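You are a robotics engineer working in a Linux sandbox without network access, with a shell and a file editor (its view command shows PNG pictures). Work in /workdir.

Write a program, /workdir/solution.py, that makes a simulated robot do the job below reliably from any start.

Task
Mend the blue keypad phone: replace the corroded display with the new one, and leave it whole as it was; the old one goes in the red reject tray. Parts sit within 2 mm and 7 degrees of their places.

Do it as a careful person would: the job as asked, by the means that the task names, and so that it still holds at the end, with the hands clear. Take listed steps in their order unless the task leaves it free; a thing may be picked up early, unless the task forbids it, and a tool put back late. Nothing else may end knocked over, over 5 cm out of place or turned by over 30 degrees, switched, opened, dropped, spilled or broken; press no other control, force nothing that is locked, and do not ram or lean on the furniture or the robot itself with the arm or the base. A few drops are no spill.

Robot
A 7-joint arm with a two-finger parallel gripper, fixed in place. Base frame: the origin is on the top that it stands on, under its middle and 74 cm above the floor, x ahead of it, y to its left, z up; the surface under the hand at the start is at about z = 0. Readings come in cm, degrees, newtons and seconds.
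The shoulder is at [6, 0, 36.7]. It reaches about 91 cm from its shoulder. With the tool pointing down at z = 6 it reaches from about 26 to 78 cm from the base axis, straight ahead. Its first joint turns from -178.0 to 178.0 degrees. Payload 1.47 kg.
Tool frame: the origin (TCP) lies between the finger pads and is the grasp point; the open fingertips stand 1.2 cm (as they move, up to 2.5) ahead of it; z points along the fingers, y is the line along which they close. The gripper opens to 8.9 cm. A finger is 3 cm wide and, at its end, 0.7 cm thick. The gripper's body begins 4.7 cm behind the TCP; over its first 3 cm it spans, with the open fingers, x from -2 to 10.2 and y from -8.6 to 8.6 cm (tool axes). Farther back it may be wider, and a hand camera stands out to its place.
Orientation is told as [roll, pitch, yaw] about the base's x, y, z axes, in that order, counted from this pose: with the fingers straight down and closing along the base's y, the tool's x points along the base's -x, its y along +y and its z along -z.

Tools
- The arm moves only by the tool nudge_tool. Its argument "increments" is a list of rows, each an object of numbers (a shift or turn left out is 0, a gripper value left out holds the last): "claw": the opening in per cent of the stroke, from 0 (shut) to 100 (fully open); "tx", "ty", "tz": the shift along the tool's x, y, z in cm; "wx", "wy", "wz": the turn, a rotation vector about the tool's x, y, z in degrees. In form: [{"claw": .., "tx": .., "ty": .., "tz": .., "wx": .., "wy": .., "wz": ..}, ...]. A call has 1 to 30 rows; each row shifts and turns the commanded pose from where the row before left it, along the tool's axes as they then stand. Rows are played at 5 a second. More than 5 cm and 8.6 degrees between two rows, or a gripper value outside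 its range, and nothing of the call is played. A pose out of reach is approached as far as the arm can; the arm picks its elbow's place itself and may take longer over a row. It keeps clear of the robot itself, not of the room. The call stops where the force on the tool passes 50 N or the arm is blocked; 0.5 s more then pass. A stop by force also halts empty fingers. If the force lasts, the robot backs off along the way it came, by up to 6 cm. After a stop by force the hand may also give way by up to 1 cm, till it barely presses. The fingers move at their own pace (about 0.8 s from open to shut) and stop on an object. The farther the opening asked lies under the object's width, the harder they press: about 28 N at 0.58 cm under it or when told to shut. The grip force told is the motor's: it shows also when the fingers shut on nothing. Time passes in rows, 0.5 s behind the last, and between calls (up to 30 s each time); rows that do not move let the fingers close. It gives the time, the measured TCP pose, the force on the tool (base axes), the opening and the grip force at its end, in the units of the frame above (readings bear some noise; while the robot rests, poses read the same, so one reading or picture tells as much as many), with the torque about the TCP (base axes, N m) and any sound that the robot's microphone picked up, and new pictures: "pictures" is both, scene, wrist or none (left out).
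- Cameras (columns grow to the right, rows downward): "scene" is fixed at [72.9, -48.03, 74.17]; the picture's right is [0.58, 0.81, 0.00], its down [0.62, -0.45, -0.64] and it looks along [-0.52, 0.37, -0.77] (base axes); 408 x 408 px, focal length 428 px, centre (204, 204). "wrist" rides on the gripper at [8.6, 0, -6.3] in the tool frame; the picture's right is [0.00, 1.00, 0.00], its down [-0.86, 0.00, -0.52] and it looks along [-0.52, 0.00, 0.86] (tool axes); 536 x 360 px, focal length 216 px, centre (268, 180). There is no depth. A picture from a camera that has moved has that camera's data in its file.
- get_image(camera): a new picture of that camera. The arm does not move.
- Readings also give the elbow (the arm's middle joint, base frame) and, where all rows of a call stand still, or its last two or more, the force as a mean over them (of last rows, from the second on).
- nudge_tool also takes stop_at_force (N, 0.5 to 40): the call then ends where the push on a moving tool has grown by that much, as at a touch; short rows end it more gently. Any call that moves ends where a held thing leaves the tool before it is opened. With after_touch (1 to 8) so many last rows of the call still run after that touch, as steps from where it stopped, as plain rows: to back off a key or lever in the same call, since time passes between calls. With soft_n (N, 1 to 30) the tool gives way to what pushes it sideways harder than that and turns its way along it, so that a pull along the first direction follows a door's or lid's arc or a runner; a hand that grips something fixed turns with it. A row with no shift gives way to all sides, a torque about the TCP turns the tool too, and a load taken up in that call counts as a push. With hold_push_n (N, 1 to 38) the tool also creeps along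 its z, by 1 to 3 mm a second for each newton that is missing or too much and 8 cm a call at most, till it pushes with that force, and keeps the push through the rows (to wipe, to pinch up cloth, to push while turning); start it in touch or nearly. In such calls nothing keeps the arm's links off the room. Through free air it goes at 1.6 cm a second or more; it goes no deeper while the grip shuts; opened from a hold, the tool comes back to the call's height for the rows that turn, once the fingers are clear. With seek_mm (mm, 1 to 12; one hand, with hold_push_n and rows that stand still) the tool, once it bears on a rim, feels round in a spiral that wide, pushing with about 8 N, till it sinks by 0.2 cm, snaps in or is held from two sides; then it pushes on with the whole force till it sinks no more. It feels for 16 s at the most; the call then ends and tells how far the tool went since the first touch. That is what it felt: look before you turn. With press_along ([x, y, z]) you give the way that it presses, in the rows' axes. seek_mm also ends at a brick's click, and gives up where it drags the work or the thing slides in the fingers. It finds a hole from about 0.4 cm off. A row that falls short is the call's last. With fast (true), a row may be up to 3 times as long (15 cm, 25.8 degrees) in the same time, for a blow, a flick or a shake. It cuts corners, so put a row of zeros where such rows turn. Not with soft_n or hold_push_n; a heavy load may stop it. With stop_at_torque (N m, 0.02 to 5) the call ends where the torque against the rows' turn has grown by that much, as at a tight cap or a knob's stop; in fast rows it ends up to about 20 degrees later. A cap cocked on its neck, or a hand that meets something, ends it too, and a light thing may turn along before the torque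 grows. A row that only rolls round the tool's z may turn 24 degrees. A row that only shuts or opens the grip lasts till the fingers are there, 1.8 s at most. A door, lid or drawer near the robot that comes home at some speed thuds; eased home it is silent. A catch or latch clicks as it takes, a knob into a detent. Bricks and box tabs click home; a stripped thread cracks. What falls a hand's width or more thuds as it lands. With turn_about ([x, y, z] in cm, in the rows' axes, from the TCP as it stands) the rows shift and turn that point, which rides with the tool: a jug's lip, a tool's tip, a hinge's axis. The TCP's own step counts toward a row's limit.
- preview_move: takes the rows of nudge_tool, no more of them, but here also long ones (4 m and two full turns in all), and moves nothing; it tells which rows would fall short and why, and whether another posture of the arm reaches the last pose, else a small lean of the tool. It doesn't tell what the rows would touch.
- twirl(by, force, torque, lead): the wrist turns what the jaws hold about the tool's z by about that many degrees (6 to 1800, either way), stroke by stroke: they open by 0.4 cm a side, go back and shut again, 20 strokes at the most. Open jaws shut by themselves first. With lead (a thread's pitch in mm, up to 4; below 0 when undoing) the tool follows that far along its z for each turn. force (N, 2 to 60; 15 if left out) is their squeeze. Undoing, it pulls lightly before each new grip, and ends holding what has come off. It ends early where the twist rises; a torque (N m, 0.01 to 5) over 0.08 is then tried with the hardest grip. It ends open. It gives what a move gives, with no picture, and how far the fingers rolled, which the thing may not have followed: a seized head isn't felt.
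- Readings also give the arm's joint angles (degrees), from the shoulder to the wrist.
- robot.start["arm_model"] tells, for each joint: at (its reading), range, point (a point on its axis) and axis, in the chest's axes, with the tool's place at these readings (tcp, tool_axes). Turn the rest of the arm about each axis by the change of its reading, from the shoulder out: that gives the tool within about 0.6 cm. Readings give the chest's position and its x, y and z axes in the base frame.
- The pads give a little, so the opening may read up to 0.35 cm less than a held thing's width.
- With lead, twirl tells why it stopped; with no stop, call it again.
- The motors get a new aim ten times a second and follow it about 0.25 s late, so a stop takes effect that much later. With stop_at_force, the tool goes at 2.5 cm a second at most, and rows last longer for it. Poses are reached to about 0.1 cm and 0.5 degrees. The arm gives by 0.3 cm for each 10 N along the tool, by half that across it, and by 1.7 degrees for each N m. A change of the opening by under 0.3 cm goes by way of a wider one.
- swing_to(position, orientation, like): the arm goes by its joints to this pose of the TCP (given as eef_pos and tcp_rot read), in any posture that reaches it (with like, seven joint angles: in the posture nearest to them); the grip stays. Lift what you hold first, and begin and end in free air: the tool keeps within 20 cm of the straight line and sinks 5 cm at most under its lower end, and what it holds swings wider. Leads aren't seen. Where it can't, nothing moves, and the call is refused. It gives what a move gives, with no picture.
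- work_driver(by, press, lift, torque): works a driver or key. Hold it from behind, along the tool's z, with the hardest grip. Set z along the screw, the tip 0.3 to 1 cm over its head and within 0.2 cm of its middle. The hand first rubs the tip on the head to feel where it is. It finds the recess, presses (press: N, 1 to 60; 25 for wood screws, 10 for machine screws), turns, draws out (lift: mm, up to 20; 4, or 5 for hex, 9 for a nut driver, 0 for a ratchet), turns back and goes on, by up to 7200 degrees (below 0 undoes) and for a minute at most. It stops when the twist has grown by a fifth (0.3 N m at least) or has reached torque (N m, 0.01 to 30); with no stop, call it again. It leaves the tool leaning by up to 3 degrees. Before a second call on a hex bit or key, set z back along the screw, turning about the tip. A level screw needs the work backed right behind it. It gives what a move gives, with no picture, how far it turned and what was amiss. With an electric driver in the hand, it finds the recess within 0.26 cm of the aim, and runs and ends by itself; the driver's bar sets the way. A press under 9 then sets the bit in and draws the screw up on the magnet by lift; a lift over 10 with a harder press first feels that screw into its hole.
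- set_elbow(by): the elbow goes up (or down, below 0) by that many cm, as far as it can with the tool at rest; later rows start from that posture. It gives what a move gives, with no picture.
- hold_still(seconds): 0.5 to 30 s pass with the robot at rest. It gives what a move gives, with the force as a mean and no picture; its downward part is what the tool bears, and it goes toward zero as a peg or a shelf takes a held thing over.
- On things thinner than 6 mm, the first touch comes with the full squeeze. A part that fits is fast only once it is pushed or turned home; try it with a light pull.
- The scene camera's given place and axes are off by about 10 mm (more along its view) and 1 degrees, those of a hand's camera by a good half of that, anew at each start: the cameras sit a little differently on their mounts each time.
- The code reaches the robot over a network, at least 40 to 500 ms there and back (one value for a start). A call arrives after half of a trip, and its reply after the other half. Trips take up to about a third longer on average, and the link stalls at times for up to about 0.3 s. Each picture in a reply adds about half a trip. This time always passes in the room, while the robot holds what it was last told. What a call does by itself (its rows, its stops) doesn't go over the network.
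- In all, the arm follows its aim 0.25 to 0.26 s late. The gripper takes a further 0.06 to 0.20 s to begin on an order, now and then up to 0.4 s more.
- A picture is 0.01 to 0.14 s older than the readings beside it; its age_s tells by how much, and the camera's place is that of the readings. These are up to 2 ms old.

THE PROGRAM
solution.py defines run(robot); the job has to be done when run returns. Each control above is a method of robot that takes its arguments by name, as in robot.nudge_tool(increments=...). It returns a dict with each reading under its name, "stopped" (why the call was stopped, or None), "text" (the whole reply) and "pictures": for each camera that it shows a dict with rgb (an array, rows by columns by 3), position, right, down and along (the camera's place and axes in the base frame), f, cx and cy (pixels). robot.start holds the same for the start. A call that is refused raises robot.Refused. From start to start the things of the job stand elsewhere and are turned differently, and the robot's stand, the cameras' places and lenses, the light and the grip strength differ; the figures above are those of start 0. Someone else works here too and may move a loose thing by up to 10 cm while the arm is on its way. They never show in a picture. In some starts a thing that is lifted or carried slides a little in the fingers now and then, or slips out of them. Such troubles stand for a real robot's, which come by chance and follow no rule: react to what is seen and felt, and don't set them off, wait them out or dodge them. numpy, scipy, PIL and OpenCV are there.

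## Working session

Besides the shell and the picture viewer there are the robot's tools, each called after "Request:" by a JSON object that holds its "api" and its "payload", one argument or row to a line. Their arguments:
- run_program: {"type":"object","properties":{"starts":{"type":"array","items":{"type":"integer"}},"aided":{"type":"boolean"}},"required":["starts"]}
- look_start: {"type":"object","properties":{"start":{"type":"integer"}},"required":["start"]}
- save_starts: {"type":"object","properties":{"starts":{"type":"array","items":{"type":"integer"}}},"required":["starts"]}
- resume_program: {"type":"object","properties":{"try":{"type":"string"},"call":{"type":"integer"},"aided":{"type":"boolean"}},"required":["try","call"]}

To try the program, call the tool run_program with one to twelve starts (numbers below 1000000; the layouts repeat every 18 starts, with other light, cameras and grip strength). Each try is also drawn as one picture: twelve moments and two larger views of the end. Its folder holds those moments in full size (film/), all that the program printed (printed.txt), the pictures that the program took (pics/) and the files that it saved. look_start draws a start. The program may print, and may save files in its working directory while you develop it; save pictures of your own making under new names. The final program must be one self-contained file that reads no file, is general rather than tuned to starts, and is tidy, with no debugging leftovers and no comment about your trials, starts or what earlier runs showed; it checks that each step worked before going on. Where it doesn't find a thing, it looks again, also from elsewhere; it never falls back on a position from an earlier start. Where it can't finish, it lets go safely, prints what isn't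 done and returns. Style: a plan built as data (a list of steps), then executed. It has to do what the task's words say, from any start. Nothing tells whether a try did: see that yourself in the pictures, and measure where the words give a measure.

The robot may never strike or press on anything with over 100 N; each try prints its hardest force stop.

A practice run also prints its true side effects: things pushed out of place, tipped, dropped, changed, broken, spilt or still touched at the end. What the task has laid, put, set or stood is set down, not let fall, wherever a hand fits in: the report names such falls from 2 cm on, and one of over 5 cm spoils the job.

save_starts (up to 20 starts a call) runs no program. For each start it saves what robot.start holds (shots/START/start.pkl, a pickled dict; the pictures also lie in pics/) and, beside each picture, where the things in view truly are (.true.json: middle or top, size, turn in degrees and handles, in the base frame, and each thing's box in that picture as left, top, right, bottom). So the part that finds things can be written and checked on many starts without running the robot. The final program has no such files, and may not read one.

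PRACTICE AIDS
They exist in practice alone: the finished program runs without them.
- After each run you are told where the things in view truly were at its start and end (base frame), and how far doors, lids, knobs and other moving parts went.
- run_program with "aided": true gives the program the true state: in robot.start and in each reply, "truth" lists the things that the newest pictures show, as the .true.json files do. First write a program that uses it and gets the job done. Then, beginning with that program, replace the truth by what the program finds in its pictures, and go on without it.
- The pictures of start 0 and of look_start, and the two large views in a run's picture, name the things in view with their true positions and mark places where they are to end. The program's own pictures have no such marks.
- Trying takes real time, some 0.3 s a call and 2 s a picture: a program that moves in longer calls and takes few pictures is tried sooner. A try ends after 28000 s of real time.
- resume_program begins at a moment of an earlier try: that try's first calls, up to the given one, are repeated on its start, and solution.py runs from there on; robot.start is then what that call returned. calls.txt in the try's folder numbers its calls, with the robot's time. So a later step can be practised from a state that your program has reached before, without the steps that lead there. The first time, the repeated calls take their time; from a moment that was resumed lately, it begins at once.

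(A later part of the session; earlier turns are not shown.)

```bash
cd /workdir; cat src/p4.py
```

```text
# ---------------------------------------------------------------- the things and how to hold them

# A grip closes on "width" with the fingertips "tip" above the part's underside, at (x, y) in its frame.
# It closes across the part, or "endwise".  The hand may "lean" about the line of closing, or stand "skew" so that
# the part turns as the fingers close.  With "feel" the fingertips first touch down on what is below.
Grip = namedtuple("Grip", "width tip x y endwise lean skew feel cost", defaults=(0.0, 0.0, False, 0, 0, False, 0.0))
# A grasp adds the tool's pose in the part's frame, the part's pose in the tool's once held, and the opening.
Grasp = namedtuple("Grasp", "grip frame held opening")


def long_grips(width, tips):
    return [Grip(width, tip, x, cost=abs(x) + rank) for rank, tip in enumerate(tips)
            for x in (0, -1.2, 1.2, -2.5, 2.5, -4, 4)]


BOARD_GRIPS = (long_grips(4.5, (-0.35, -0.15)) + [Grip(2.6, 0.12, -1.0, -0.6, feel=True, cost=2.5)]
               + [Grip(4.5, 0.05, lean=lean, feel=True, cost=5) for lean in (-20, 20)])
DISPLAY_GRIPS = [Grip(width, tip, x, 0, endwise, lean, skew, False,
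                      endwise + abs(x) + 2 * rank + abs(skew) / 4 + (1 + abs(lean) / 15 if lean else 0))
                 for width, endwise in ((3.8, False), (4.4, True))
                 for lean in (0, *range(-50, -5, 5), *range(10, 55, 5))
                 for rank, tip in enumerate((-0.45, 0.08) if lean else (0.15, 0.3))
                 for x in (0, -0.8, 0.8, -1.5, 1.5) for skew in (0, -8, 8)]


def grasps(grips):
    """Grasps for each grip, from either end and with a wide or narrow opening, sorted by width and opening."""
    groups = {}
    for grip, side, play in itertools.product(grips, (0, 180), (1.0, 0.5)):
        anchor = 1.5 * np.clip(grip.lean / 45, -1, 1)
        height = grip.tip + (1.5 - abs(anchor)) * np.sin(np.radians(abs(grip.lean)))
        spot = pose(yaw=90 * grip.endwise) @ pose(grip.x, grip.y, height, yaw=side)
        hand = pose(pitch=grip.lean) @ DOWN @ pose(x=-anchor, z=-fingertip(grip.width))
        grasp = Grasp(grip._replace(cost=grip.cost + 2 * (1 - play)), spot @ pose(yaw=grip.skew) @ hand,
                      inverse(spot @ hand), grip.width + play + abs(grip.skew) / 30)
        groups.setdefault((grip.width, grasp.opening), []).append(grasp)
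    return groups


def fits_phone(grip):
    """Whether a part held this way can be put into the phone."""
    return not (grip.endwise or grip.lean or grip.skew or grip.feel) and abs(grip.x) < 0.3 * grip.width


class Seat:
    """A part's place in the phone, and how the hand camera saw it there from the tool pose that took it out.

    The part may latch there, or lie inside a rib of that height, on which the fingertips come to rest.
    """

    def __init__(self, frame, latches=False, rib=-np.inf):
        self.frame, self.latches, self.rib = frame, latches, rib
        self.seen = self.tool = None


class Thing:
    """Something on the bench: its look, its latest pose, the heights at which it may lie flat, and its seat."""

    def __init__(self, name, shape, margin=0.05, grips=(), seat=None, levels=()):
        self.name, self.shape, self.margin = name, shape, margin
        self.grasps, self.seat = grasps(grips), seat
        self.levels = np.array([0, *levels, *([seat.frame[2, 3]] if seat else [])])
        self.frame = None
        self.sure = self.seated = False
        self.failed_tools, self.dead_ends = [], []

    def resting(self, frame):
        """The level pose that a measured one stands for, if the thing lies flat on something known; else None."""
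        height = self.levels[np.argmin(np.abs(self.levels - frame[2, 3]))]
        return levelled(frame, height) if abs(height - frame[2, 3]) < 0.25 and tilt(frame) < 12 else None

    def lies_flat(self):
        return self.resting(self.frame) is not None

    def solids(self):
        return self.frame @ self.shape.frame, self.shape.solids

    def corners(self):
        frame, extents = self.solids()
        return place(frame, np.concatenate([corners(extent) for extent in extents]))


Load = namedtuple("Load", "part grasp held")
TRAY_FLOOR, STAND_TOP, BATTERY_TOP = 0.4, 1.27, 2.0
WALL = (-200, 200), (31, 60), (0, 100)  # in the frame of the phone's fixture, which is screwed to the bench
BACK = pose(z=-3.5)
CELL = 0.5
CRUISE = 2.9


class Bench:
    """Where everything is, and where there is room."""

    def __init__(self):
        window = Seat(pose(-3, 0, 2.0), rib=0.15)
        self.phone = Thing("phone", PHONE)
        self.cover = Thing("battery cover", COVER, 0.05, long_grips(5.6, (0.1, 0.4)), Seat(pose(z=3.3), True))
        self.housing = Thing("inner housing", HOUSING, 0.05, long_grips(5.4, (0.4, 0.8)), Seat(pose(z=1.9), True))
        self.board = Thing("circuit board", BOARD, 0.05, BOARD_GRIPS, Seat(pose(z=2.5)), [BATTERY_TOP])
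        self.old_display = Thing("corroded display", OLD_DISPLAY, 0.05, DISPLAY_GRIPS, window, [TRAY_FLOOR])
        self.new_display = Thing("new display", NEW_DISPLAY, 0.05, DISPLAY_GRIPS, window, [STAND_TOP])
        self.stand = Thing("display stand", STAND, 0.1)
        self.tray = Thing("reject tray", TRAY, 0.3)
        self.leaflet = Thing("leaflet", LEAFLET, 1.0)
        self.things = list(vars(self).values())
        marks = np.arange(-REACH, REACH, CELL)
        self.cells = np.dstack([*np.meshgrid(marks, marks), np.zeros((len(marks),) * 2)])
        self.table = np.zeros(self.cells.shape[:2], bool)

    def others(self, thing):
        return [other for other in self.things if other is not thing and other.frame is not None]

    def obstacles(self, skip=None, floor=0.0, margin=0.0):
        groups = [boxes(np.eye(4), PEDESTAL, max(margin, 0.3)),
                  boxes(np.eye(4), [((-200, 200), (-200, 200), (-10, floor))])]
        groups += [] if self.phone.frame is None else [boxes(self.phone.frame, [WALL])]
        groups += [boxes(*thing.solids(), max(margin, thing.margin)) for thing in self.others(skip)]
        return Boxes(*map(np.concatenate, zip(*groups)))

    def has_room(self, tools, part, *widths):
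        """For each tool pose, whether the hand can be there with its fingers at these openings."""
        hand = HAND + [extent for width in widths for extent in fingers(width)]
        return in_reach(tools) & ~collides(tools, hand, self.obstacles(part))

    def passable(self, tools, width, load):
        """For each tool pose, whether hand and load pass well clear of everything, and above all loose things."""
        obstacles = self.obstacles(load and load.part, CRUISE, 0.35)
        blocked = collides(tools, HAND + fingers(width), obstacles)
        if load:
            blocked |= collides(tools @ load.held, load.part.shape.solids, obstacles)
        return in_reach(tools) & ~blocked

    def free_grasps(self, part, frame):
        """The grasps for which the hand has room on its way in to a part in this pose, each with its cost."""
        for (width, opening), group in part.grasps.items():
            tools = frame @ np.array([grasp.frame for grasp in group])
            free = np.flatnonzero(self.has_room(tools, part, width, opening))
            for back in (3.5, 2.2, 1.0):
                free = free[self.has_room(tools[free] @ pose(z=-back), part, opening)] if len(free) else free
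            if len(free):
                bulk = HAND + [extent for extent in fingers(opening) if extent[2][1] < 0]
                tight = sum(1.0 * collides(tools[free], bulk, self.obstacles(part), gap) for gap in (0.3, 0.6, 1.0))
                costs = tight + np.abs(polar(tools[free])[:, 5]) / 60
                for failed in part.failed_tools:
                    costs += 2 * ((tools[free, :3, :3] * failed[:3, :3]).sum(axis=(1, 2)) > 2.8)
                yield from ((group[index].grip.cost + cost, group[index]) for index, cost in zip(free, costs))

    def ways(self, start, goal, width, load=None):
        """Free ways from start to goal, low ones first.  A hand that starts in a tight spot may work out of it."""
        first, last = polar(start), polar(goal)

        def is_free(stations):
            free = self.passable(from_polar(stations), width, load)
            return free | ((effort(first, stations) < 3) & (np.cumsum(free) == 0) & tight_start & free.any())

        tight_start, tight_goal = ~self.passable(np.array([start, goal]), width, load)
        for rise in () if tight_goal else (1.0, 4.0, 12.0) if load else (12.0,):
            plain = (route for route in plain_routes(first, last, rise)
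                     if is_free(np.concatenate([steps(*ends) for ends in zip(route, route[1:])])).all())
            yield from map(legs, itertools.islice(plain, 0, 7, 3))
            route = winding_route(first, last, rise, is_free)
            if route:
                yield legs(route)

    def over(self, tool, load, way_in=SINK):
        """The nearest pose back along the way in at which the load can be carried, or None."""
        tools = twist(np.outer(np.arange(1.0, 5, 0.1), [*-way_in, 0, 0, 0])) @ tool
        free = np.flatnonzero(self.passable(tools, load.grasp.grip.width, load))
        return tools[free[1]] if len(free) > 1 else None

    def chart(self, view):
        """Note where a view shows bare table top."""
        pixels = view.project(self.cells.reshape(-1, 3)).reshape(*self.table.shape, 2)
        steep = np.linalg.norm(self.cells - view.frame[:3, 3], axis=2) < 2.5 * view.frame[2, 3]
        self.table |= steep & (sample(view.evidence("table", 1.0), pixels) > 0.3)

    def gaps(self, part, points, taken=()):
        """How far each of these rows of points is from the table's edge and from things other than the part."""
        free = cv2.morphologyEx(self.table.astype(np.uint8), cv2.MORPH_CLOSE, np.ones((3, 3)))
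        for outline in [thing.corners() for thing in self.others(part)] + list(taken):
            cv2.fillConvexPoly(free, cv2.convexHull(np.round((outline[:, :2] + REACH) / CELL).astype(np.int32)), 0)
        return sample(CELL * cv2.distanceTransform(free, cv2.DIST_L2, 5), (points[..., :2] + REACH) / CELL + 0.5)

    def room(self, part, frames, taken=()):
        """The least gap around the part if it lay in each of these poses."""
        return self.gaps(part, place(frames, part.shape.edges[::2]), taken).min(axis=1)

    def parking(self, part, taken=()):
        """Free places on the table for a part, the best first: near, roomy and in line with the phone."""
        marks = np.arange(-42, 42, 1.5)
        spots = np.array(list(itertools.product(marks, marks, [0], [0], [0], (0, -35, 35, -70, 70, 90, 180))))
        frames = self.phone.frame @ twist(spots)
        room = self.room(part, frames, taken)
        detour = np.linalg.norm(frames[:, :2, 3] - part.frame[:2, 3], axis=1) + np.hypot(*spots[:, :2].T)
        bearing, radius = polar(frames @ DOWN).T[:2]
        swing, wanted = np.abs(bearing - polar(self.phone.frame @ DOWN)[0]), 1.7 + np.ptp(part.shape.edges[:, 0]) / 7
        cost = (detour / 2 + 5 * np.maximum(0, wanted - room) + np.abs(spots[:, 5]) / 5
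                + np.maximum(0, 26 - radius) + np.maximum(0, swing - 35) / 3)
        for dead_end in part.dead_ends:
            cost += 15 * (np.linalg.norm(frames[:, :2, 3] - dead_end[:2, 3], axis=1) < 8)
        usable = np.flatnonzero((room > 1.5) & (radius > 22))
        return frames[usable[np.argsort(cost[usable])][:1500]]

    def slides(self, part):
        """Ways for a part to slide, best first, each as its frame turned to face that way and the shifts."""
        core, slides = part.shape.solids[:1] + [(0.7, -0.7), (0.7, -0.7), (0, 0)], []
        for side, length in itertools.product(range(0, 360, 90), (3.5, 6)):
            facing = part.frame @ pose(yaw=side)
            shifts = twist(np.outer(np.linspace(0, length, 10), [*levelled(facing)[:3, 0], 0, 0, 0]))
            end = shifts[-1] @ part.frame
            stays_up = self.gaps(part, end[None, None, :3, 3]).min() > 1 or distance(end, self.phone.frame) < 11
            if stays_up and not collides(raised(shifts[3:] @ part.frame, 0.6), core, self.obstacles(part)).any():
                openness = np.minimum(self.gaps(part, place(end[None], part.shape.edges)), 3).mean()
                slides.append((openness + 3 * any(self.free_grasps(part, levelled(end))), facing, shifts))
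        return [slide[1:] for slide in sorted(slides, key=lambda slide: -slide[0])]

    def shoves(self, part):
        """Strokes of the shut fingers, as tool poses, that have room and make a part slide."""
        for facing, shifts in self.slides(part):
            rear, flank, _ = np.abs(place(inverse(facing) @ part.frame, part.shape.edges)).max(axis=0)
            for aside, depth, (turn, gap) in itertools.product((0, -0.4, 0.4, -0.8, 0.8), (0.6, 0.1),
                                                               ((90, 1.4), (-90, 1.4), (0, 2), (180, 2))):
                spot = facing @ pose(-rear, aside * flank)
                start = levelled(spot, max(spot[2, 3] - depth, 0.15) + fingertip(0)) @ pose(-gap, yaw=turn) @ DOWN
                if self.has_room(start[None], None, 0)[0] and self.has_room(shifts @ start, part, 0).all():
                    yield shifts @ start


# ---------------------------------------------------------------- where parts are to go

class Target:
    """A place for a part: the poses that will do, and a test whether the part is there."""
    base = None
    exact = False

    def __init__(self, bench, part):
        self.bench, self.part = bench, part

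    def approaches(self, goals, load):
        """Goals at which the hand has room, no two alike, each with the tool pose to carry the load to."""
        bench, grasp = self.bench, load.grasp
        tools = raised(goals @ inverse(grasp.held), 0.1 if self.exact else 0.6)
        goals = goals[bench.has_room(tools, self.part, grasp.grip.width, grasp.opening)
                      & bench.has_room(tools @ BACK, self.part, grasp.opening)
                      & (self.exact | (np.abs(polar(tools)[:, 5]) < 120))]
        while len(goals):
            goal = goals[0]
            over = bench.over(goal @ inverse(load.held), load)
            if over is not None:
                yield goal, over
            apart = np.linalg.norm(goals[:, :3, 3] - goal[:3, 3], axis=1)
            goals = goals[(apart > 0.9) | (goals[:, :3, 0] @ goal[:3, 0] < 0.9)]


class OnTable(Target):
    def goals(self):
        """Places with a straight way back to the phone first.  The cover leaves the nearest one to the housing."""
        bench, taken = self.bench, []
        if self.part is bench.cover and bench.housing.seated:
            taken = [place(spot, HOUSING.edges) for spot in bench.parking(bench.housing)[:1]]
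        goals = bench.parking(self.part, taken)
        if self.part.seat.tool is None or not len(goals):
            return goals
        return goals[np.argsort(~self.lead_home(goals), kind="stable")]

    def lead_home(self, goals):
        """For each goal, whether the part can be held there as it is in its seat, and be brought straight over that."""
        bench, part, seat = self.bench, self.part, self.part.seat
        load, width = Load(part, None, inverse(seat.tool) @ seat.seen), np.ptp(part.shape.edges[:, 1]) + 1
        tools = goals @ inverse(load.held)
        there, home = polar(raised(tools, seat.seen[2, 3] + 1.5)), polar(raised(seat.tool, 1.5))
        easy = bench.has_room(tools, part, width) & (np.abs(there[:, 5]) < max(60, abs(home[5]) + 10))
        for share in np.linspace(0, 0.9, 10):
            if easy.any():
                easy[easy] = bench.passable(from_polar(there[easy] * (1 - share) + home * share), width, load)
        return easy

    def reached(self):
        frame = self.part.frame
        return frame[2, 3] < 0.25 and tilt(frame) < 3 and self.bench.room(self.part, frame[None])[0] > 1.0


class OnBattery(Target):
    """The thin board rests on the battery, where the fingers can get below its edges again."""
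    REST = pose(1.8, 0, BATTERY_TOP)

    def __init__(self, bench, part):
        super().__init__(bench, part)
        self.base = bench.housing

    def goals(self):
        return np.array([self.base.frame @ self.REST @ pose(yaw=yaw) for yaw in (0, 180)])

    def reached(self):
        x, y, z = offset(self.base.frame @ self.REST, self.part.frame)[:3]
        return abs(x) < 1.5 and abs(y) < 1.0 and abs(z) < 0.3 and tilt(self.part.frame) < 3


class InTray(Target):
    def __init__(self, bench, part):
        super().__init__(bench, part)
        self.base = bench.tray

    def inside(self, frames, margin):
        outline = place(inverse(self.base.frame) @ frames, self.part.shape.edges)
        return (np.abs(outline) < [5.7 - margin, 4.2 - margin, 1.6]).all(axis=(-2, -1))

    def goals(self):
        """Poses near the tray's middle first.  Tipped onto one end, the part can go where the hand must lean."""
        spots = np.array(list(itertools.product(np.arange(-3, 3.1, 0.75), np.arange(-1.5, 1.6, 0.75), [0],
                                                [0], [0], range(0, 360, 30))))
        tips = np.array([0, -10, 10, -20, 20, -30, 30])
        rests = np.array([pose(z=TRAY_FLOOR + 2.2 * np.sin(np.radians(abs(tip))), pitch=tip) for tip in tips])
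        level = self.base.frame @ twist(spots)
        turn = np.degrees(np.arccos(np.clip(level[:, :3, 0] @ self.part.frame[:3, 0], -1, 1)))
        cost = (np.hypot(*spots[:, :2].T) + turn / 60)[:, None] + np.abs(tips) / 8
        usable = self.inside(level, 0.7)
        return (level[usable, None] @ rests).reshape(-1, 4, 4)[np.argsort(cost[usable].ravel())]

    def reached(self):
        return self.inside(self.part.frame, -0.3) and self.part.frame[2, 3] > TRAY_FLOOR / 2


class InPhone(Target):
    exact = True

    def goals(self):
        return (self.bench.phone.frame @ self.part.seat.frame)[None]

    def miss(self, frame):
        """By how much a pose is off the seat: sideways and upward at the worst point, and upward on average."""
        edges = self.part.shape.edges
        shift = place(inverse(self.part.seat.seen) @ frame, edges) - edges
        return np.linalg.norm(shift[:, :2], axis=1).max(), shift[:, 2].max(), shift[:, 2].mean()

    def reached(self):
        return self.part.seated
```

```bash
cd /workdir; cat src/p5.py
```

```text
# ---------------------------------------------------------------- the job

PLAIN, SEEN, MADE_OUT, GLIMPSED = 0.68, 0.62, 0.5, 0.4
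# How far a thing may be from where it is believed to be: three shifts and three turns.
FLAT = (0.5, 0.5, 0.01, 0.1, 0.1, 3)
LEVEL = (0.8, 0.8, 0.05, 0.3, 0.3, 6)
BETWEEN = (0.2, 0.1, 0.01, 0.1, 0.1, 1)
SLID = (0.6, 0.1, 0.4, 1.5, 8, 1.5)
NEARBY = (0.3, 0.3, 0.15, 1.5, 1.5, 2.5)
ANYHOW = (0.6, 0.6, 0.6, 8, 8, 6)
# Spots about the aim at which a part is offered to its seat, one after the other.
AROUND = [(0, 0), (0, 0), (0.07, 0), (-0.07, 0), (0, 0.06), (0, -0.06), (0, 0),
          (0.13, 0), (-0.13, 0), (0.06, 0.06), (-0.06, -0.06), (0.06, -0.06), (-0.06, 0.06)]


class Mender:
    """Finds, takes and puts the parts, and checks each time that it has worked."""

    def __init__(self, robot):
        self.arm, self.bench = Arm(robot), Bench()
        self.first_pose = self.arm.pose
        self.first_view = self.overview = self.arm.mask(View(robot.start["pictures"]["wrist"], self.arm.wrist))
        self.scene_view = View(robot.start["pictures"]["scene"], self.arm.scene)
        self.load = None

    # ---- getting about

    def way_to(self, goal, width, onward=()):
        """A free route to a pose that the arm can follow, together with the legs onward from it, or None."""
        ways = self.bench.ways(self.arm.pose, goal, width, self.load)
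        return next((way for way in itertools.islice(ways, 4) if self.arm.can_drive([*way, *onward])), None)

    def drive(self, way):
        self.arm.drive(way, 2.5 if self.load else 4.4)
        self.check_load()

    def travel(self, goal):
        """Go to a pose by a free route; tells whether there was one."""
        way = self.way_to(goal, self.arm.width)
        if way is not None:
            self.drive(way)
        return way is not None

    def regroup(self, bearing):
        """Take the empty hand up into free air, at this bearing if it can get there, and straighten the arm."""
        self.arm.lift_elbow()
        now = polar(self.arm.pose)
        for station in ([bearing, 31, 32, 0, 0, 0], [now[0], 31, 32, 0, 0, now[5]], now + [0, 3, 16, 0, 0, 0]):
            if self.travel(from_polar(np.array(station))):
                return self.arm.straighten(self.arm.pose)

    def unwind(self):
        if self.arm.is_wound() and not self.load:
            self.regroup(polar(self.arm.pose)[0])

    def check_load(self):
        if self.load and self.arm.width < self.load.grasp.grip.width - 0.4:
            raise Slip("the part is no longer between the fingers")

    # ---- looking

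    def look(self):
        view = self.arm.look(0.35)
        if self.bench.leaflet.frame is not None:
            view.hide(self.bench.leaflet.corners(), 2)
        if self.load:
            view.hide(place(self.arm.pose @ self.load.held, self.load.part.shape.edges), 6)
        return view

    def look_at(self, point, height, apart_from=None):
        """A view of a point from the nearest pose that shows it and its surroundings, or None."""
        height, marks = 7 if self.load else height, np.arange(-12, 12.1, 2)
        spots = np.array(list(itertools.product(point[0] + marks, point[1] + marks, [height],
                                                [0], [0], range(0, 360, 30))))
        tools = twist(spots) @ DOWN
        eyes = tools @ inverse(self.first_pose) @ self.first_view.frame
        around = point + np.array([(x, y, 0) for x in (-4, 0, 4) for y in (-4, 0, 4)])
        pixels = self.first_view.project(around, eye=eyes)
        hidden = 1 - self.first_view.shows(pixels.reshape(-1, 2)).reshape(len(tools), -1).mean(axis=1)
        cost = (np.linalg.norm(eyes[:, :3, 3] - point, axis=1) + 20 * hidden + np.abs(polar(tools)[:, 5]) / 30
                + np.linalg.norm(pixels[:, 4] - self.first_view.centre, axis=1) / 40
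                + 2 * np.maximum(0, 24 - polar(tools)[:, 1]))
        usable = self.bench.passable(tools, STROKE, self.load) & (hidden < 0.5)
        if apart_from is not None:
            usable &= np.linalg.norm(eyes[:, :3, 3] - apart_from.frame[:3, 3], axis=1) > 8
        rays = twist(np.c_[np.linspace(point, eyes[usable, :3, 3], 12)[3:].reshape(-1, 3),
                           np.zeros((9 * usable.sum(), 3))])
        usable[usable] = ~collides(rays, [((-1, 1),) * 3], self.bench.obstacles()).reshape(9, -1)[1:].any(axis=0)
        self.unwind()
        for tool in tools[usable][np.argsort(cost[usable])][:40:5]:
            if self.travel(tool):
                if not self.load:
                    self.arm.set_opening(STROKE)
                view = self.look()
                self.bench.chart(view)
                return view
        return None

    def confirm(self, thing, view):
        """Whether a view shows a thing about where it is believed to be; corrects its pose if so."""
        spread = FLAT if thing.seated else NEARBY if thing.seat else LEVEL
        frame, score = track(thing.shape, thing.frame, [view], spread)
        thing.sure = score > SEEN
        if thing.sure:
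            self.note(thing, frame, [view])
        return thing.sure

    def note(self, thing, frame, views):
        """Take a measured pose as the thing's own, made exact in height where it lies flat."""
        bench, flat = self.bench, thing.resting(frame)
        if flat is not None:
            frame = levelled(polish(thing.shape, flat, views, flat, np.array(FLAT)), flat[2, 3])
        if thing.frame is not None and distance(thing.frame, frame) > 0.8:
            thing.failed_tools.clear()
        thing.frame, thing.sure = frame, True
        if thing is bench.new_display and frame[2, 3] == STAND_TOP:
            bench.stand.frame = levelled(frame)

    def close_up(self, part, expected):
        """Pose of a part between the fingers.  Its expected height and tilt stand unless it has plainly slid."""
        view = self.arm.picture("wrist", 1.0)
        frame, score = track(part.shape, expected, [view], BETWEEN)
        if not part.seated:
            slid, slid_score = track(part.shape, frame, [view], SLID)
            if slid_score > score + 0.025 and np.abs(offset(expected, slid)[2:5] / [0.17, 2, 2.5]).max() > 1:
                frame, score = slid, slid_score
        if score < MADE_OUT:
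            raise Trouble(f"the {part.name} cannot be made out between the fingers")
        return frame

    def candidates(self, thing, view, heights, spread, count):
        """Poses of a thing that a view suggests, best first.  Neither the tray nor a look-alike is taken for it."""
        tray = self.bench.tray
        if view is None:
            return []
        if thing is not tray and thing.shape.clue == tray.shape.clue:
            view.hide(tray.corners(), 2)
        found = search(thing.shape, view, heights, spread, count)
        found += [] if thing.frame is None else [track(thing.shape, thing.frame, [view], spread)]
        if thing.shape in LOOK_ALIKE:
            found = [fit for fit in found if fit[1] > quality(LOOK_ALIKE[thing.shape], fit[0], [view])]
        return sorted(found, key=lambda fit: -fit[1])

    def likely_spots(self, thing, heights):
        """Points to look at for a thing, and from how high: its last place, hints from afar, then all around."""
        if thing.frame is not None:
            yield thing.frame[:3, 3], 10
        afar = self.arm.picture("scene")
        if self.bench.leaflet.frame is not None:
            afar.hide(self.bench.leaflet.corners(), 2)
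        for view in (afar, self.overview):
            for frame, score in search(thing.shape, view, heights, LEVEL, 2)[:1]:
                if score > GLIMPSED:
                    yield frame[:3, 3], 10
        for spot in ((0, 0), (17, 3), (-20, 0), (0, -12), (-20, -12), (17, -12), (20, 14), (-35, 0), (30, 0)):
            yield place(self.bench.phone.frame, np.array([[*spot, 0]]))[0], 18

    def pin_down(self, thing, found, views, spread):
        """Whether close views bear out one of the found poses.  Notes it if so; a flat one wins a near tie."""
        frame, score = best_fit(track(thing.shape, frame, views, spread) for frame, _ in found)
        if score <= SEEN:
            return False
        for share in (1, 1, 0.5):
            frame, score = track(thing.shape, frame, views, np.multiply(spread, share))
        flat, flat_score = best_fit(track(thing.shape, levelled(frame, level), views, LEVEL) for level in thing.levels)
        self.note(thing, flat if flat_score > score - 0.05 else frame, views)
        return True

    def find(self, thing):
        """Search for a thing until two close views agree on its pose."""
        heights, spread = ((0, 0.6, 1.3, 2.0, 2.7, 3.5), ANYHOW) if thing.seat else ((0,), LEVEL)
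        for point, height in self.likely_spots(thing, heights):
            for _ in range(3):
                first = self.look_at(point, height)
                found = self.candidates(thing, first, heights, spread, 3)
                if not found or found[0][1] < GLIMPSED:
                    break
                moved = np.linalg.norm(found[0][0][:2, 3] - point[:2])
                point, was_close, height = found[0][0][:3, 3], height == 10 and moved < 4, 10
                if was_close:
                    second = self.look_at(point, height, first)
                    found += self.candidates(thing, second, heights, spread, 2)
                    if self.pin_down(thing, found, [first, second] if second else [first], spread):
                        return
                    break
        raise Lost(f"the {thing.name} was not found")

    # ---- the first look round

    def rise_over(self, point):
        """Go above a point, higher than anything on the bench, with the arm straight and the camera outward."""
        arm, start, goal = self.arm, polar(self.arm.pose), polar(pose(*point) @ DOWN)
        over = np.r_[goal[0], max(goal[1], 31), 32, 0, 0, 0]
        self.drive(legs([start, np.r_[start[0], max(start[1], 31), max(start[2], 32), start[3:]]]))
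        if not (arm.is_wound() and arm.straighten(from_polar(over))):
            up = polar(arm.pose)
            self.drive(legs([up, np.r_[over[:2], up[2:]], over]))

    def scan_from(self, point):
        """Look around from high above a point for the phone and the leaflet."""
        bench, arm = self.bench, self.arm
        self.rise_over(point)
        overhead = arm.pose
        for turn in (0, 70, -70):
            arm.move(overhead @ pose(yaw=turn), 4)
            view = arm.look()
            for thing in (bench.phone, bench.leaflet):
                found = search(thing.shape, view, [0], LEVEL, 4) if thing.frame is None else []
                if found and found[0][1] > PLAIN:
                    thing.frame = levelled(found[0][0])
                    if thing is bench.phone:
                        self.overview = view
                        view.learn_table(thing.frame)
                        self.scene_view.learn_table(thing.frame)
            if bench.phone.frame is not None and bench.leaflet.frame is not None:
                return

    def find_phone(self):
        """Look for the phone where the first pictures hint at it, then in the middle of the scene."""
        hints = [hint for view in (self.first_view, self.scene_view) for hint in search(PHONE, view, [0], LEVEL, 2)]
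        points = [frame[:3, 3] for frame, score in sorted(hints, key=lambda hint: -hint[1])[:1] if score > SEEN]
        for point in points + [self.scene_view.lift(self.scene_view.centre[None], 0)[0]]:
            self.scan_from(point)
            if self.bench.phone.frame is not None:
                return
        raise Lost("the phone was not found")

    def survey(self):
        """Measure the phone closely, the camera's own error with it, and chart the free table around it."""
        bench, views = self.bench, [self.overview]
        self.unwind()
        bearing, radius = polar(bench.phone.frame @ DOWN)[:2]
        for aside, out, height, turn in ((0, 5, 19, 0), (-2, 2, 11, 90), (0, 2, 9, 0), (2, 2, 11, -90)):
            station = np.array([bearing + np.degrees(aside / radius), max(radius, 22) + out, height, 0, 0, turn])
            if self.travel(from_polar(station)):
                views.append(self.arm.look())
        phone = calibrate(views, bench.phone.frame)
        if len(views) < 3 or quality(PHONE, phone, views) < SEEN:
            raise Trouble("the phone could not be measured")
        bench.phone.frame = max((phone, phone @ pose(yaw=180)),
                                key=lambda frame: quality(COVER, frame @ bench.cover.seat.frame, views[1:]))
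        for part in (bench.cover, bench.housing, bench.board, bench.old_display):
            part.frame = bench.phone.frame @ part.seat.frame
            part.sure = part.seated = True
        if bench.leaflet.frame is not None:
            bench.leaflet.frame = levelled(track(LEAFLET, bench.leaflet.frame, views, LEVEL)[0])
        for view in views:
            bench.chart(view)
            if bench.leaflet.frame is not None:
                view.hide(bench.leaflet.corners(), 2)

    def locate(self, name):
        self.find(getattr(self.bench, name))

    # ---- taking

    def options(self, part, target):
        """Grasps that might do, best first, each with the place to bring the part to: the target or a halfway stop."""
        options, halfway, flat = [], self.resting_place(part), part.lies_flat()
        for cost, grasp in self.bench.free_grasps(part, part.frame):
            tool = self.bench.phone.frame @ part.seat.frame @ grasp.frame
            if part.seated:
                cost += 10 * (abs(polar(tool)[5]) > 110) + 20 * (not fits_phone(grasp.grip))
            if not target.exact or (flat and fits_phone(grasp.grip) and tool[:3, 0] @ part.seat.tool[:3, 0] > 0):
                options.append((cost, grasp, target))
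            if type(halfway) is not type(target):
                options.append((cost + 7, grasp, halfway))
        return [option[1:] for option in sorted(options, key=lambda option: option[0])]

    def choose(self, part, target):
        """The best grasp and stop with which the part can be taken and brought on, and the way to it; or None."""
        bench, arm, goals, tries = self.bench, self.arm, {}, 0
        for grasp, stop in self.options(part, target):
            tool, load = part.frame @ grasp.frame, Load(part, grasp, grasp.held)
            clear = bench.over(tool, load, tool[:3, 2])
            if clear is None or not bench.passable((tool @ BACK)[None], grasp.opening, None)[0]:
                continue
            if stop not in goals:
                goals[stop] = stop.goals()
            places = list(itertools.islice(stop.approaches(goals[stop], load), 4))
            if not places:
                continue
            if abs(arm.width - grasp.opening) > 0.3:
                arm.set_opening(grasp.opening)
            there_and_back = [tool[None], clear[None]]
            way = self.way_to(tool @ BACK, grasp.opening, there_and_back)
            for goal, over in places if way is not None else ():
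                carry = next(bench.ways(clear, over, grasp.grip.width, load), None)
                if carry is not None and arm.can_drive([*way, clear[None], *carry, (goal @ inverse(grasp.held))[None]]):
                    return grasp, way, stop
            tries += 1
            if tries == 30:
                break
        return None

    def take(self, part, grasp, way):
        """Go to the part, look at it once more, grip it and lift it."""
        arm, grip, expected = self.arm, grasp.grip, part.frame
        part.failed_tools.append(expected @ grasp.frame)
        arm.set_opening(grasp.opening)
        self.drive(way)
        if not self.confirm(part, self.look()) or distance(part.frame, expected) > 0.8:
            raise Trouble(f"the {part.name} is not where it was")
        tool, part.sure = part.frame @ grasp.frame, False
        arm.move(tool @ pose(z=-2.0))
        touched = arm.reach_in(tool) if part.lies_flat() and not grip.feel else arm.feel(tool, tool[:3, 2], 0.4)
        miss = offset(tool, arm.pose)
        if miss[2] < (-0.3 if touched else min(-0.3, 1.3 * grip.tip)):
            raise Trouble(f"the fingers did not get down beside the {part.name}")
        if part.seat.seen is None:
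            part.seat.seen, part.seat.tool = self.close_up(part, part.frame), tool
        part.seated = False
        arm.set_opening(grip.width - 0.6)
        if abs(arm.width - grip.width) > 0.35:
            arm.set_opening(grasp.opening)
            raise Trouble(f"the fingers did not close on the {part.name}")
        self.load = Load(part, grasp, pose(x=-miss[0], z=-miss[2]) @ grasp.held)
        part.failed_tools.clear()
        clear = self.bench.over(arm.pose, self.load, tool[:3, 2])
        arm.move(arm.pose @ pose(z=-1.0), 0.12)
        self.check_load()
        if clear is not None:
            arm.move(clear, 0.5)

    # ---- putting

    def carry(self, target):
        """Bring the load over the best free goal of the target; gives that goal."""
        self.load.part.frame = self.arm.pose @ self.load.held
        for goal, over in itertools.islice(target.approaches(target.goals(), self.load), 6):
            if self.travel(over):
                return goal
        raise Trouble(f"there is no way to carry the {self.load.part.name} to its place")

    def put(self, target):
        """Set the load down at the target, where things may have been moved meanwhile, and let go of it."""
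        bench, part = self.bench, self.load.part
        for _ in range(3):
            goal = self.carry(target)
            if target.base is bench.tray:
                before = bench.tray.frame
                if not self.confirm(bench.tray, self.look()):
                    self.find(bench.tray)
                if distance(before, bench.tray.frame) > 0.5:
                    continue
            tool = goal @ inverse(self.load.held)
            touched = self.arm.feel(tool, SINK, 0.6)
            self.check_load()
            if touched and self.arm.pose[2, 3] < tool[2, 3] + 0.7:
                self.release()
                self.arm.move(self.arm.pose @ BACK, 0.7)
                self.confirm(part, self.look())
                return
            self.arm.move(raised(tool, CRUISE + 0.2))
            for thing in [target.base] if target.base else [bench.tray, bench.new_display]:
                if thing is not part:
                    self.find(thing)
        raise Trouble(f"the {part.name} could not be set down")

    def release(self, push=0.0):
        part, grasp, held = self.load
        part.frame, self.load = self.arm.pose @ held, None
        self.arm.set_opening(grasp.opening, push)

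    def fit(self, target):
        """Put the load into its seat in the phone, and check that it lies there as it did, and has latched."""
        arm, part = self.arm, self.load.part
        wanted = arm.latches + part.seat.latches
        self.carry(target)
        self.insert(target)
        if part.seat.latches and arm.latches < wanted:
            arm.sink(0.7, 12)
        self.release(0.15 * part.seat.latches)
        part.frame = self.close_up(part, part.seat.seen)
        aside, above, _ = target.miss(part.frame)
        arm.move(arm.pose @ BACK, 0.7)
        self.confirm(part, self.look())
        if not part.seat.latches:
            part.seated = aside < 0.13 and above < 0.11
        elif aside < 0.25 and above < 0.6:
            part.seated = arm.latches >= wanted or self.press_home(part, wanted)
        if not part.seated:
            raise Trouble(f"the {part.name} does not lie in its seat")

    def insert(self, target):
        """Lower the load into its seat, at the aim and then at spots around it, until it goes all the way."""
        arm, (part, grasp, _) = self.arm, self.load
        clear, play = (1.0, 0.35) if part.seat.latches else (0.5, 0.07)
        for aside in AROUND:
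            held = inverse(arm.pose) @ self.close_up(part, arm.pose @ self.load.held)
            self.load, goal = Load(part, grasp, held), part.seat.seen @ pose(*aside)
            tools = raised(target.goals() @ inverse(held) @ pose(y=held[1, 3]), 0.15)
            if not self.bench.has_room(tools, part, grasp.grip.width, grasp.opening)[0]:
                raise Trouble(f"the {part.name} has slid too far in the fingers")
            arm.line_up(raised(goal, clear), held)
            arm.sink(clear + 0.4)
            self.check_load()
            above_rib = arm.pose[2, 3] - fingertip(grasp.grip.width) - goal[2, 3] - part.seat.rib
            if min(target.miss(arm.pose @ held)[2], above_rib) < play:
                return
            arm.move(raised(arm.pose, clear + 0.2), 0.15)
        raise Trouble(f"the {part.name} does not go into its seat")

    def press_home(self, part, wanted):
        """Press a part down with the shut fingertips; tells whether the wanted count of latches is then reached."""
        arm, top = self.arm, part.shape.solids[:, 2, 1].max()
        tool = min((part.seat.seen @ pose(z=top + fingertip(0), yaw=side) @ DOWN for side in (0, 180)),
                   key=lambda tool: abs(polar(tool)[5]))
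        if self.travel(raised(tool, 2.0)):
            arm.set_opening(0)
            for force in (20, 32):
                if arm.latches < wanted:
                    arm.feel(tool, SINK, 1.6, force)
            arm.move(raised(tool, 2.0))
        return arm.latches >= wanted

    # ---- mishaps

    def resting_place(self, part):
        return (OnBattery if part is self.bench.board else OnTable)(self.bench, part)

    def lay_down(self):
        """Lower the load where it is until it rests on something, and let go."""
        self.arm.feel(raised(self.arm.pose, -(self.arm.pose @ self.load.held)[2, 3]), SINK, 0.3)
        self.release()

    def shove(self, part):
        """Slide a part that cannot be gripped where it lies away from what it leans on or lies next to."""
        arm = self.arm
        for stroke in itertools.islice(self.bench.shoves(part), 12):
            way = self.way_to(raised(stroke[0], 5), arm.width, [stroke[:1], stroke[1:]])
            if way is not None:
                self.drive(way)
                arm.set_opening(0)
                if arm.feel(stroke[0], SINK, 0):
                    arm.move(raised(arm.pose, 0.2))
                arm.play(arm.rows(line(arm.pose, stroke[-1] @ inverse(stroke[0]) @ arm.pose, 0.3)), stop_at_force=6)
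                return arm.move(raised(arm.pose, 5), 0.7)

    def back_off(self):
        """Draw the empty hand back along its axis until it is clear of everything."""
        tools = self.arm.pose @ twist(np.outer(np.arange(0, 4.1, 0.5), [0, 0, -1, 0, 0, 0]))
        self.arm.move(tools[np.argmax([*self.bench.passable(tools[:-1], self.arm.width, None), True])], 0.7)

    def recover(self, trouble):
        """After a mishap, end with empty fingers above the bench."""
        if self.load:
            part = self.load.part
            try:
                if not isinstance(trouble, Slip):
                    return self.put(self.resting_place(part))
            except Slip:
                pass
            except Trouble:
                with contextlib.suppress(Trouble):
                    if self.load:
                        self.lay_down()
            if self.load:
                self.release()
            part.frame, part.sure = levelled(part.frame), False
        for _ in range(2):
            with contextlib.suppress(Trouble):
                return self.back_off()

    # ---- the steps

    def transfer(self, name, destination):
        """Bring a part to its destination, by way of a halfway stop where one grasp will not do for both ends."""
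        part = getattr(self.bench, name)
        target = destination(self.bench, part)
        for _ in range(4):
            if not (part.sure or part.seated):
                self.find(part)
            if target.reached():
                return
            self.unwind()
            choice = self.choose(part, target)
            if choice is None:
                self.regroup(polar(part.frame @ DOWN)[0])
                choice = self.choose(part, target)
            if choice is None:
                part.sure = False
                if part.frame[2, 3] == 0 or not part.lies_flat():
                    self.shove(part)
                raise Trouble(f"there is no way to take hold of the {part.name}")
            grasp, way, stop = choice
            if stop is not target:
                part.dead_ends.append(part.frame)
            self.take(part, grasp, way)
            (self.fit if stop.exact else self.put)(stop)
        raise Trouble(f"the {part.name} has not come to its place")

    def stand_clear(self):
        """Lift the open hand well above the work."""
        station = polar(self.arm.pose)
        self.arm.set_opening(STROKE)
        self.travel(from_polar(np.r_[station[0], max(station[1], 28), max(station[2], 18), 0, 0, 0]))

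    def perform(self, step):
        """Do a step, and try it again whatever slips or shifts on the way."""
        vain_searches = 0
        for tries_left in reversed(range(step.tries)):
            try:
                return step.action(self, *step.arguments)
            except (Trouble, self.arm.robot.Refused) as trouble:
                self.recover(trouble)
                vain_searches += isinstance(trouble, Lost)
                if not tries_left or vain_searches == 3:
                    raise
                print(f"Trying again: {trouble}.")


Step = namedtuple("Step", "title tries action arguments", defaults=((),))
PLAN = [
    Step("find the phone", 2, Mender.find_phone),
    Step("measure the phone and the room around it", 2, Mender.survey),
    Step("find the new display", 3, Mender.locate, ("new_display",)),
    Step("find the reject tray", 3, Mender.locate, ("tray",)),
    Step("take off the battery cover", 12, Mender.transfer, ("cover", OnTable)),
    Step("take out the inner housing with the battery", 12, Mender.transfer, ("housing", OnTable)),
    Step("lift out the circuit board", 12, Mender.transfer, ("board", OnBattery)),
    Step("put the corroded display in the reject tray", 12, Mender.transfer, ("old_display", InTray)),
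    Step("seat the new display", 16, Mender.transfer, ("new_display", InPhone)),
    Step("put the circuit board back on its pins", 12, Mender.transfer, ("board", InPhone)),
    Step("snap the inner housing back", 12, Mender.transfer, ("housing", InPhone)),
    Step("snap the battery cover back", 12, Mender.transfer, ("cover", InPhone)),
    Step("move the hand clear", 2, Mender.stand_clear),
]


def run(robot):
    mender = Mender(robot)
    for index, step in enumerate(PLAN):
        try:
            mender.perform(step)
        except (Trouble, robot.Refused) as trouble:
            print(f"Stopped: {trouble}.")
            print("Not done:", "; ".join(later.title for later in PLAN[index:]) + ".")
            return
        print(f"Done: {step.title}.")
```

```bash
cd /workdir; cat src/p3.py; ls runs/056_start150 runs/056_start150/film; ls runs/056_start150/pics | tail -5
```

```text
# ---------------------------------------------------------------- the hand, its reach and its room

STROKE = 8.9
SHOULDER = np.array([6.0, 0.0, 36.7])
DOWN = pose(roll=180)
SINK = np.array([0, 0, -1.0])
HAND = [((-2.2, 2.2), (-4.8, 4.8), (-8, -4.7)), ((-3.2, 3.2), (-4.8, 4.8), (-14, -8)),      # palm
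        ((-5.2, -2), (-1.9, 1.9), (-13.2, -7.7)), ((-1, 1), (-5.9, 5.9), (-16.2, -14)),    # fittings
        ((7, 10.6), (-1.6, 1.6), (-9.3, -5.5)), ((3, 8), (-0.7, 0.7), (-12.5, -7.7)),      # camera
        ((-4.2, 4.2), (-1.8, 1.8), (-30, -12)), ((-1.8, 1.8), (-4.2, 4.2), (-30, -12))]    # wrist
FINGER = [(1.5, 0.7, 0, 1.2), (1.5, 1.3, 1.2, 3.7), (1.2, 2.7, 3.7, 4.8), (1.2, 4.1, 4.8, 8.5)]
PLATFORM = np.array([(-13.2, 13.2), (-12.2, 21.4), (6.5, 10)])
PEDESTAL = [PLATFORM, ((-9, 9), (-9, 9), (0, 6.5)), ((0, 12), (-6, 6), (10, 45))]
Boxes = namedtuple("Boxes", "centres axes halves")


def fingertip(width):
    """How far the fingertips stand ahead of the TCP at this opening."""
    return np.interp(width, [0, 2.67, 4.01, 4.87, 5.81, 7.1, STROKE], [2.43, 2.5, 2.42, 2.33, 2.15, 1.85, 1.22])


def fingers(width):
    tip, gap = fingertip(width), width / 2
    return [((-half, half), span(side * gap, side * (gap + thickness)), (tip - back, tip - front))
            for side in (-1, 1) for half, thickness, front, back in FINGER]


def corners(extent):
    return np.array(list(itertools.product(*extent)), float)


def boxes(frames, extents, margin=0.0):
    """The boxes that these extents make in each of the frames."""
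    frames, extents = np.reshape(frames, (-1, 4, 4)), np.asarray(extents, float)
    return Boxes(place(frames, extents.mean(axis=2)).reshape(-1, 3),
                 frames[:, :3, :3].repeat(len(extents), axis=0),
                 np.tile(np.ptp(extents, axis=2) / 2 + margin, (len(frames), 1)))


def collides(frames, extents, obstacles, margin=0.0):
    """For each frame, whether a box that rides on it meets an obstacle (separating axis test)."""
    riders = boxes(frames, extents, margin)
    sizes = [np.einsum("kij,kj->ki", np.abs(group.axes), group.halves) for group in (riders, obstacles)]
    gaps = obstacles.centres - riders.centres[:, None]
    i, j = np.nonzero((np.abs(gaps) < sizes[0][:, None] + sizes[1]).all(axis=2))
    own, other = riders.axes[i].swapaxes(1, 2), obstacles.axes[j].swapaxes(1, 2)
    axes = np.concatenate([own, other, np.cross(own[:, :, None], other[:, None]).reshape(-1, 9, 3)], axis=1)
    depth = (np.abs(axes @ riders.axes[i]) @ riders.halves[i][..., None]
             + np.abs(axes @ obstacles.axes[j]) @ obstacles.halves[j][..., None]
             - np.abs(axes @ gaps[i, j][..., None]))
    hit = np.zeros(len(riders.centres), bool)
    hit[i[(depth > -1e-9).all(axis=(1, 2))]] = True
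    return hit.reshape(-1, len(extents)).any(axis=1)


def in_reach(frames):
    """Whether the arm can fold enough for each tool pose, without its elbow sticking far out behind."""
    upper_arm, forearm, hand, wrist_offset = 29.8, 35.1, 24.7, 7.6
    axis = frames[:, :3, 2]
    wrist = frames[:, :3, 3] - hand * axis - SHOULDER
    aside = wrist - axis * (wrist * axis).sum(axis=1, keepdims=True)
    wrist -= wrist_offset * aside / np.linalg.norm(aside, axis=1, keepdims=True)
    gap = np.linalg.norm(wrist, axis=1)
    bend = np.arccos(np.clip((upper_arm ** 2 + gap ** 2 - forearm ** 2) / (2 * upper_arm * gap), -1, 1))
    overhang = -upper_arm * np.cos(np.arcsin(wrist[:, 2] / gap) + bend)
    return (gap > 14.1) & (gap < 61) & (overhang < 12) & (np.abs(polar(frames)[:, 5]) < 168)


# ---------------------------------------------------------------- ways for the hand

def polar(frames):
    """Bearing, radius and height about the first joint, two leans, and the camera's turn from outward."""
    x, y = frames[..., 0, 3] - SHOULDER[0], frames[..., 1, 3] - SHOULDER[1]
    bearing = np.degrees(np.arctan2(y, x))[..., None]
    turns = Rotation.from_matrix((twist(bearing * [0, 0, 0, 0, 0, -1]) @ frames @ DOWN)[..., :3, :3])
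    return np.concatenate([bearing, np.stack([np.hypot(x, y), frames[..., 2, 3]], axis=-1),
                           turns.as_euler("XYZ", degrees=True)], axis=-1)


def from_polar(stations):
    swing = Rotation.from_rotvec(stations[..., :1] * [0, 0, 1], degrees=True)
    points = swing.apply(stations[..., [1, 0, 2]] * [1, 0, 1]) + SHOULDER * [1, 1, 0]
    turns = swing * Rotation.from_euler("XYZ", stations[..., 3:], degrees=True)
    return twist(np.concatenate([points, turns.as_rotvec(degrees=True)], axis=-1)) @ DOWN


def effort(first, second):
    """Length of the way between polar stations, with four degrees counting as a centimetre."""
    change = second - first
    arc = np.radians(change[..., 0]) * np.maximum(first[..., 1], second[..., 1])
    turn = np.linalg.norm(change[..., 3:] + change[..., :1] * [0, 0, 1], axis=-1)
    return np.maximum(np.hypot(arc, np.hypot(change[..., 1], change[..., 2])), turn / 4)


def steps(first, second):
    """Closely spaced stations that lead from the first one to the second."""
    return np.linspace(first, second, int(1.25 * effort(first, second)) + 2)[1:]


def legs(stations):
    return [from_polar(steps(*ends)) for ends in zip(stations, stations[1:]) if effort(*ends) > 0.01]


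def plain_routes(first, last, rise):
    """Routes between two stations: the direct one first, then higher and farther from the base."""
    routes = {}
    for lift, radius in itertools.product((-50, 0, rise / 2, rise), (0, 20, 23, 27, 33)):
        level = max(first[2], last[2]) + lift
        out, back = (np.r_[end[0], max(end[1], radius), max(end[2], level), end[3:]] for end in (first, last))
        for turn in ([], [np.r_[out[:3], back[3:]]], [np.r_[back[:3], out[3:]]]):
            stations = np.array([first, out, *turn, back, last])
            routes[stations.tobytes()] = stations
    return sorted(routes.values(), key=lambda route: effort(route[:-1], route[1:]).sum() + 3 * route[:, 2].max())


def winding_route(first, last, rise, is_free):
    """A route through a narrow place, or None: trees grow at random from both ends until they meet."""
    low = np.minimum(first, last) - [20, 6, 0, 12, 12, 120]
    high = np.maximum(first, last) + [20, 8, rise, 12, 12, 120]
    trees, stride = ([[first]], [[last]]), [10, 2, 1 + rise / 4, 8, 8, 30]

    def grow(tree, aim):
        branch = tree[np.argmin(effort(np.array([branch[-1] for branch in tree]), aim))]
        stations = steps(branch[-1], aim)
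        count = np.argmin([*is_free(stations), False])
        if count:
            tree.append([*branch, stations[count - 1]])
        return count > 0, count == len(stations)

    for turn in range(500):
        own, other = trees if turn % 2 else trees[::-1]
        scatter = RANDOM.normal(size=(12, 6)) * stride * RANDOM.choice((1, 1, 5))
        aims = np.clip(own[RANDOM.integers(len(own))][-1] + scatter, low, high)
        if grow(own, aims[np.argmax(is_free(aims))])[0] and grow(other, own[-1][-1])[1]:
            route, rest = [first], trees[0][-1][1:] + trees[1][-1][-2::-1]
            while rest:
                skip = max(i for i, stop in enumerate(rest) if i == 0 or is_free(steps(route[-1], stop)).all())
                route, rest = route + [rest[skip]], rest[skip + 1:]
            return route
    return None


def line(start, goal, step):
    """Evenly spaced poses on the straight line from start to goal."""
    change = offset(start, goal)
    count = int(max(np.linalg.norm(change[:3]) / step, np.linalg.norm(change[3:]) / 4)) + 1
    return start @ twist(np.outer(np.arange(1, count + 1) / count, change))


def thinned(start, frames, step, turn):
    """As few of the frames as keep every step and turn within these limits."""
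    kept = [start]
    for frame, following in zip(frames, frames[1:]):
        change = offset(kept[-1], following)
        if np.linalg.norm(change[:3]) > step or np.linalg.norm(change[3:]) > turn:
            kept.append(frame)
    return kept[1:] + [frames[-1]]


# ---------------------------------------------------------------- the robot

class Arm:
    """The robot's controls in terms of poses, with its latest readings."""

    def __init__(self, robot):
        self.robot = robot
        self.wrist, self.scene = Camera(), Camera()
        self.latches = 0
        self.read(robot.start)

    def listen(self, reply):
        """Keep count of the latches: one that takes snaps, one that lets go pops."""
        self.latches += sum(row.count("snap") - row.count("pop")
                            for row in reply["text"].splitlines() if row.startswith("heard"))
        return reply

    def read(self, reply):
        turn = Rotation.from_euler("xyz", reply["tcp_rot"], degrees=True).as_rotvec(degrees=True)
        self.pose = twist(np.r_[reply["eef_pos"], turn]) @ pose(pitch=180)
        self.width, self.joints, self.elbow_height = reply["width"], np.array(reply["joint angles"]), reply["elbow"][2]
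        self.listen(reply)

    def rows(self, frames):
        return [dict(zip(("tx", "ty", "tz", "wx", "wy", "wz"), map(float, offset(before, after))))
                for before, after in zip([self.pose, *frames], frames)]

    def play(self, rows, **options):
        """Play rows; tells whether they were stopped."""
        for first in range(0, len(rows), 30):
            reply = self.robot.nudge_tool(increments=rows[first:first + 30], **options)
            self.read(reply)
            if reply["stopped"]:
                if "left the tool" in reply["stopped"]:
                    raise Slip("the part slipped out of the fingers")
                return True
        return False

    def follow(self, frames):
        if self.play(self.rows(frames)) or distance(self.pose, frames[-1]) > 0.8:
            raise Trouble("the hand did not get where it was sent")

    def move(self, goal, step=1.0):
        self.follow(line(self.pose, goal, step))

    def drive(self, way, step):
        """Follow the legs of a route, with a short rest at each corner so that it is not cut, and the elbow high."""
        frames = [self.pose]
        for leg in way:
            frames += thinned(frames[-1], leg, step, 7.7) + [leg[-1]]
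        for first in range(1, len(frames) - 1, 7):
            self.follow(frames[first:-1][:7])
            if self.elbow_height < 52:
                self.lift_elbow()

    def can_drive(self, way):
        for coarseness in (1, 1.5, 2.5, 4):
            frames = [self.pose]
            for leg in way:
                frames += thinned(frames[-1], leg, 4 * coarseness, 15 * coarseness)
            if len(frames) <= 30:
                return "would fall short" not in self.listen(self.robot.preview_move(increments=self.rows(frames)))
        return False

    def feel(self, goal, direction, beyond, force=2.5):
        """Go to a pose and a little beyond, slowly at the end, until a touch; tells whether one came."""
        near, far = (pose(*(length * np.asarray(direction))) @ goal for length in (-0.5, beyond))
        if (near[:3, 3] - self.pose[:3, 3]) @ direction > 0:
            frames = [*line(self.pose, near, 0.45), *line(near, far, 0.1)]
        else:
            frames = line(self.pose, far, 0.1)
        return self.play(self.rows(frames), stop_at_force=force)

    def reach_in(self, goal):
        """Go along the tool's axis to just the depth of a goal; tells whether a touch came first."""
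        touched = self.feel(goal, goal[:3, 2], -0.1)
        for _ in range(4):
            gap = -float(offset(goal, self.pose)[2])
            if touched or not 0.03 < abs(gap) < 0.5:
                break
            touched = self.play([{"tz": gap / 2}] * 2, stop_at_force=2.5)
        return touched

    def shift(self, vector):
        """The row for a shift that is given in the base frame."""
        return dict(zip(("tx", "ty", "tz"), map(float, vector @ self.pose[:3, :3])))

    def sink(self, depth, force=2.5):
        """Go straight down in steps so small that the hand keeps its line; tells whether it touched."""
        return self.play([self.shift(0.1 * SINK)] * round(depth / 0.1), stop_at_force=force)

    def line_up(self, goal, held):
        """Dip to a goal for the held part from just above, until the part is right on it."""
        self.move(raised(goal @ inverse(held), 0.3))
        touched = self.sink(0.3)
        for _ in range(6):
            miss = goal[:3, 3] - (self.pose @ held)[:3, 3]
            if touched or np.hypot(*miss[:2]) < 0.035:
                return
            touched = self.play([self.shift(miss * [0.6, 0.6, 1] - 0.3 * SINK)] + [self.shift(0.1 * SINK)] * 3,
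                                stop_at_force=2.5)

    def is_wound(self):
        """Whether elbow or wrist have wandered far out of the arm's upright plane."""
        return np.abs(self.joints[[2, 4]]).max() > 40

    def lift_elbow(self):
        """Bring them nearer to it, with the tool at rest."""
        if self.is_wound():
            self.read(self.robot.set_elbow(by=15))

    def straighten(self, goal):
        """Swing them back into it, with the tool ending at a goal; tells whether the arm could."""
        bearing, *_, turn = polar(goal)
        angles = Rotation.from_matrix((goal @ pose(pitch=180))[:3, :3]).as_euler("xyz", degrees=True)
        with contextlib.suppress(self.robot.Refused):
            self.read(self.robot.swing_to(position=goal[:3, 3].tolist(), orientation=angles.tolist(),
                                          like=[float(bearing), 0, 0, 160, 0, 20, -float(turn)]))
        return distance(self.pose, goal) < 1 and not self.is_wound()

    def set_opening(self, width, push=0.0):
        """Open or shut the fingers, after a push of that length along them."""
        self.play([{"tz": push}] * (push > 0) + [{"claw": float(np.clip(100 * width / STROKE, 0, 100))}] * 2)

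    def picture(self, name, leeway=0.0):
        reply = self.listen(self.robot.get_image(camera=name))
        return View(reply["pictures"][name], getattr(self, name), leeway)

    def mask(self, view):
        """Leave the fingers and the robot's own platform out of a view of the wrist camera."""
        view.hide(corners(PLATFORM + [-0.8, 0.8]), 2)
        for extent in fingers(self.width):
            view.hide(place(self.pose, corners(extent)), 4)
        return view

    def look(self, leeway=0.0):
        return self.mask(self.picture("wrist", leeway))
runs/056_start150:
008.pkl
010.pkl
013.pkl
016.pkl
019.pkl
020.pkl
028.pkl
033.pkl
038.pkl
039.pkl
042.pkl
046.pkl
051.pkl
055.pkl
064.pkl
067.pkl
070.pkl
079.pkl
083.pkl
090.pkl
098.pkl
102.pkl
106.pkl
111.pkl
115.pkl
118.pkl
135.pkl
138.pkl
146.pkl
156.pkl
158.pkl
166.pkl
178.pkl
181.pkl
187.pkl
200.pkl
205.pkl
214.pkl
230.pkl
238.pkl
248.pkl
255.pkl
265.pkl
272.pkl
282.pkl
289.pkl
299.pkl
306.pkl
316.pkl
323.pkl
333.pkl
340.pkl
350.pkl
357.pkl
367.pkl
374.pkl
calls.txt
film
film.png
log.txt
pics
printed.txt
solution.py

runs/056_start150/film:
00_0s.png
01_44s.png
02_70s.png
03_110s.png
04_139s.png
05_195s.png
06_245s.png
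07_341s.png
08_422s.png
09_586s.png
10_688s.png
11_769s.png
474_wrist.png
487_wrist.json
487_wrist.png
495_wrist.json
495_wrist.png
```

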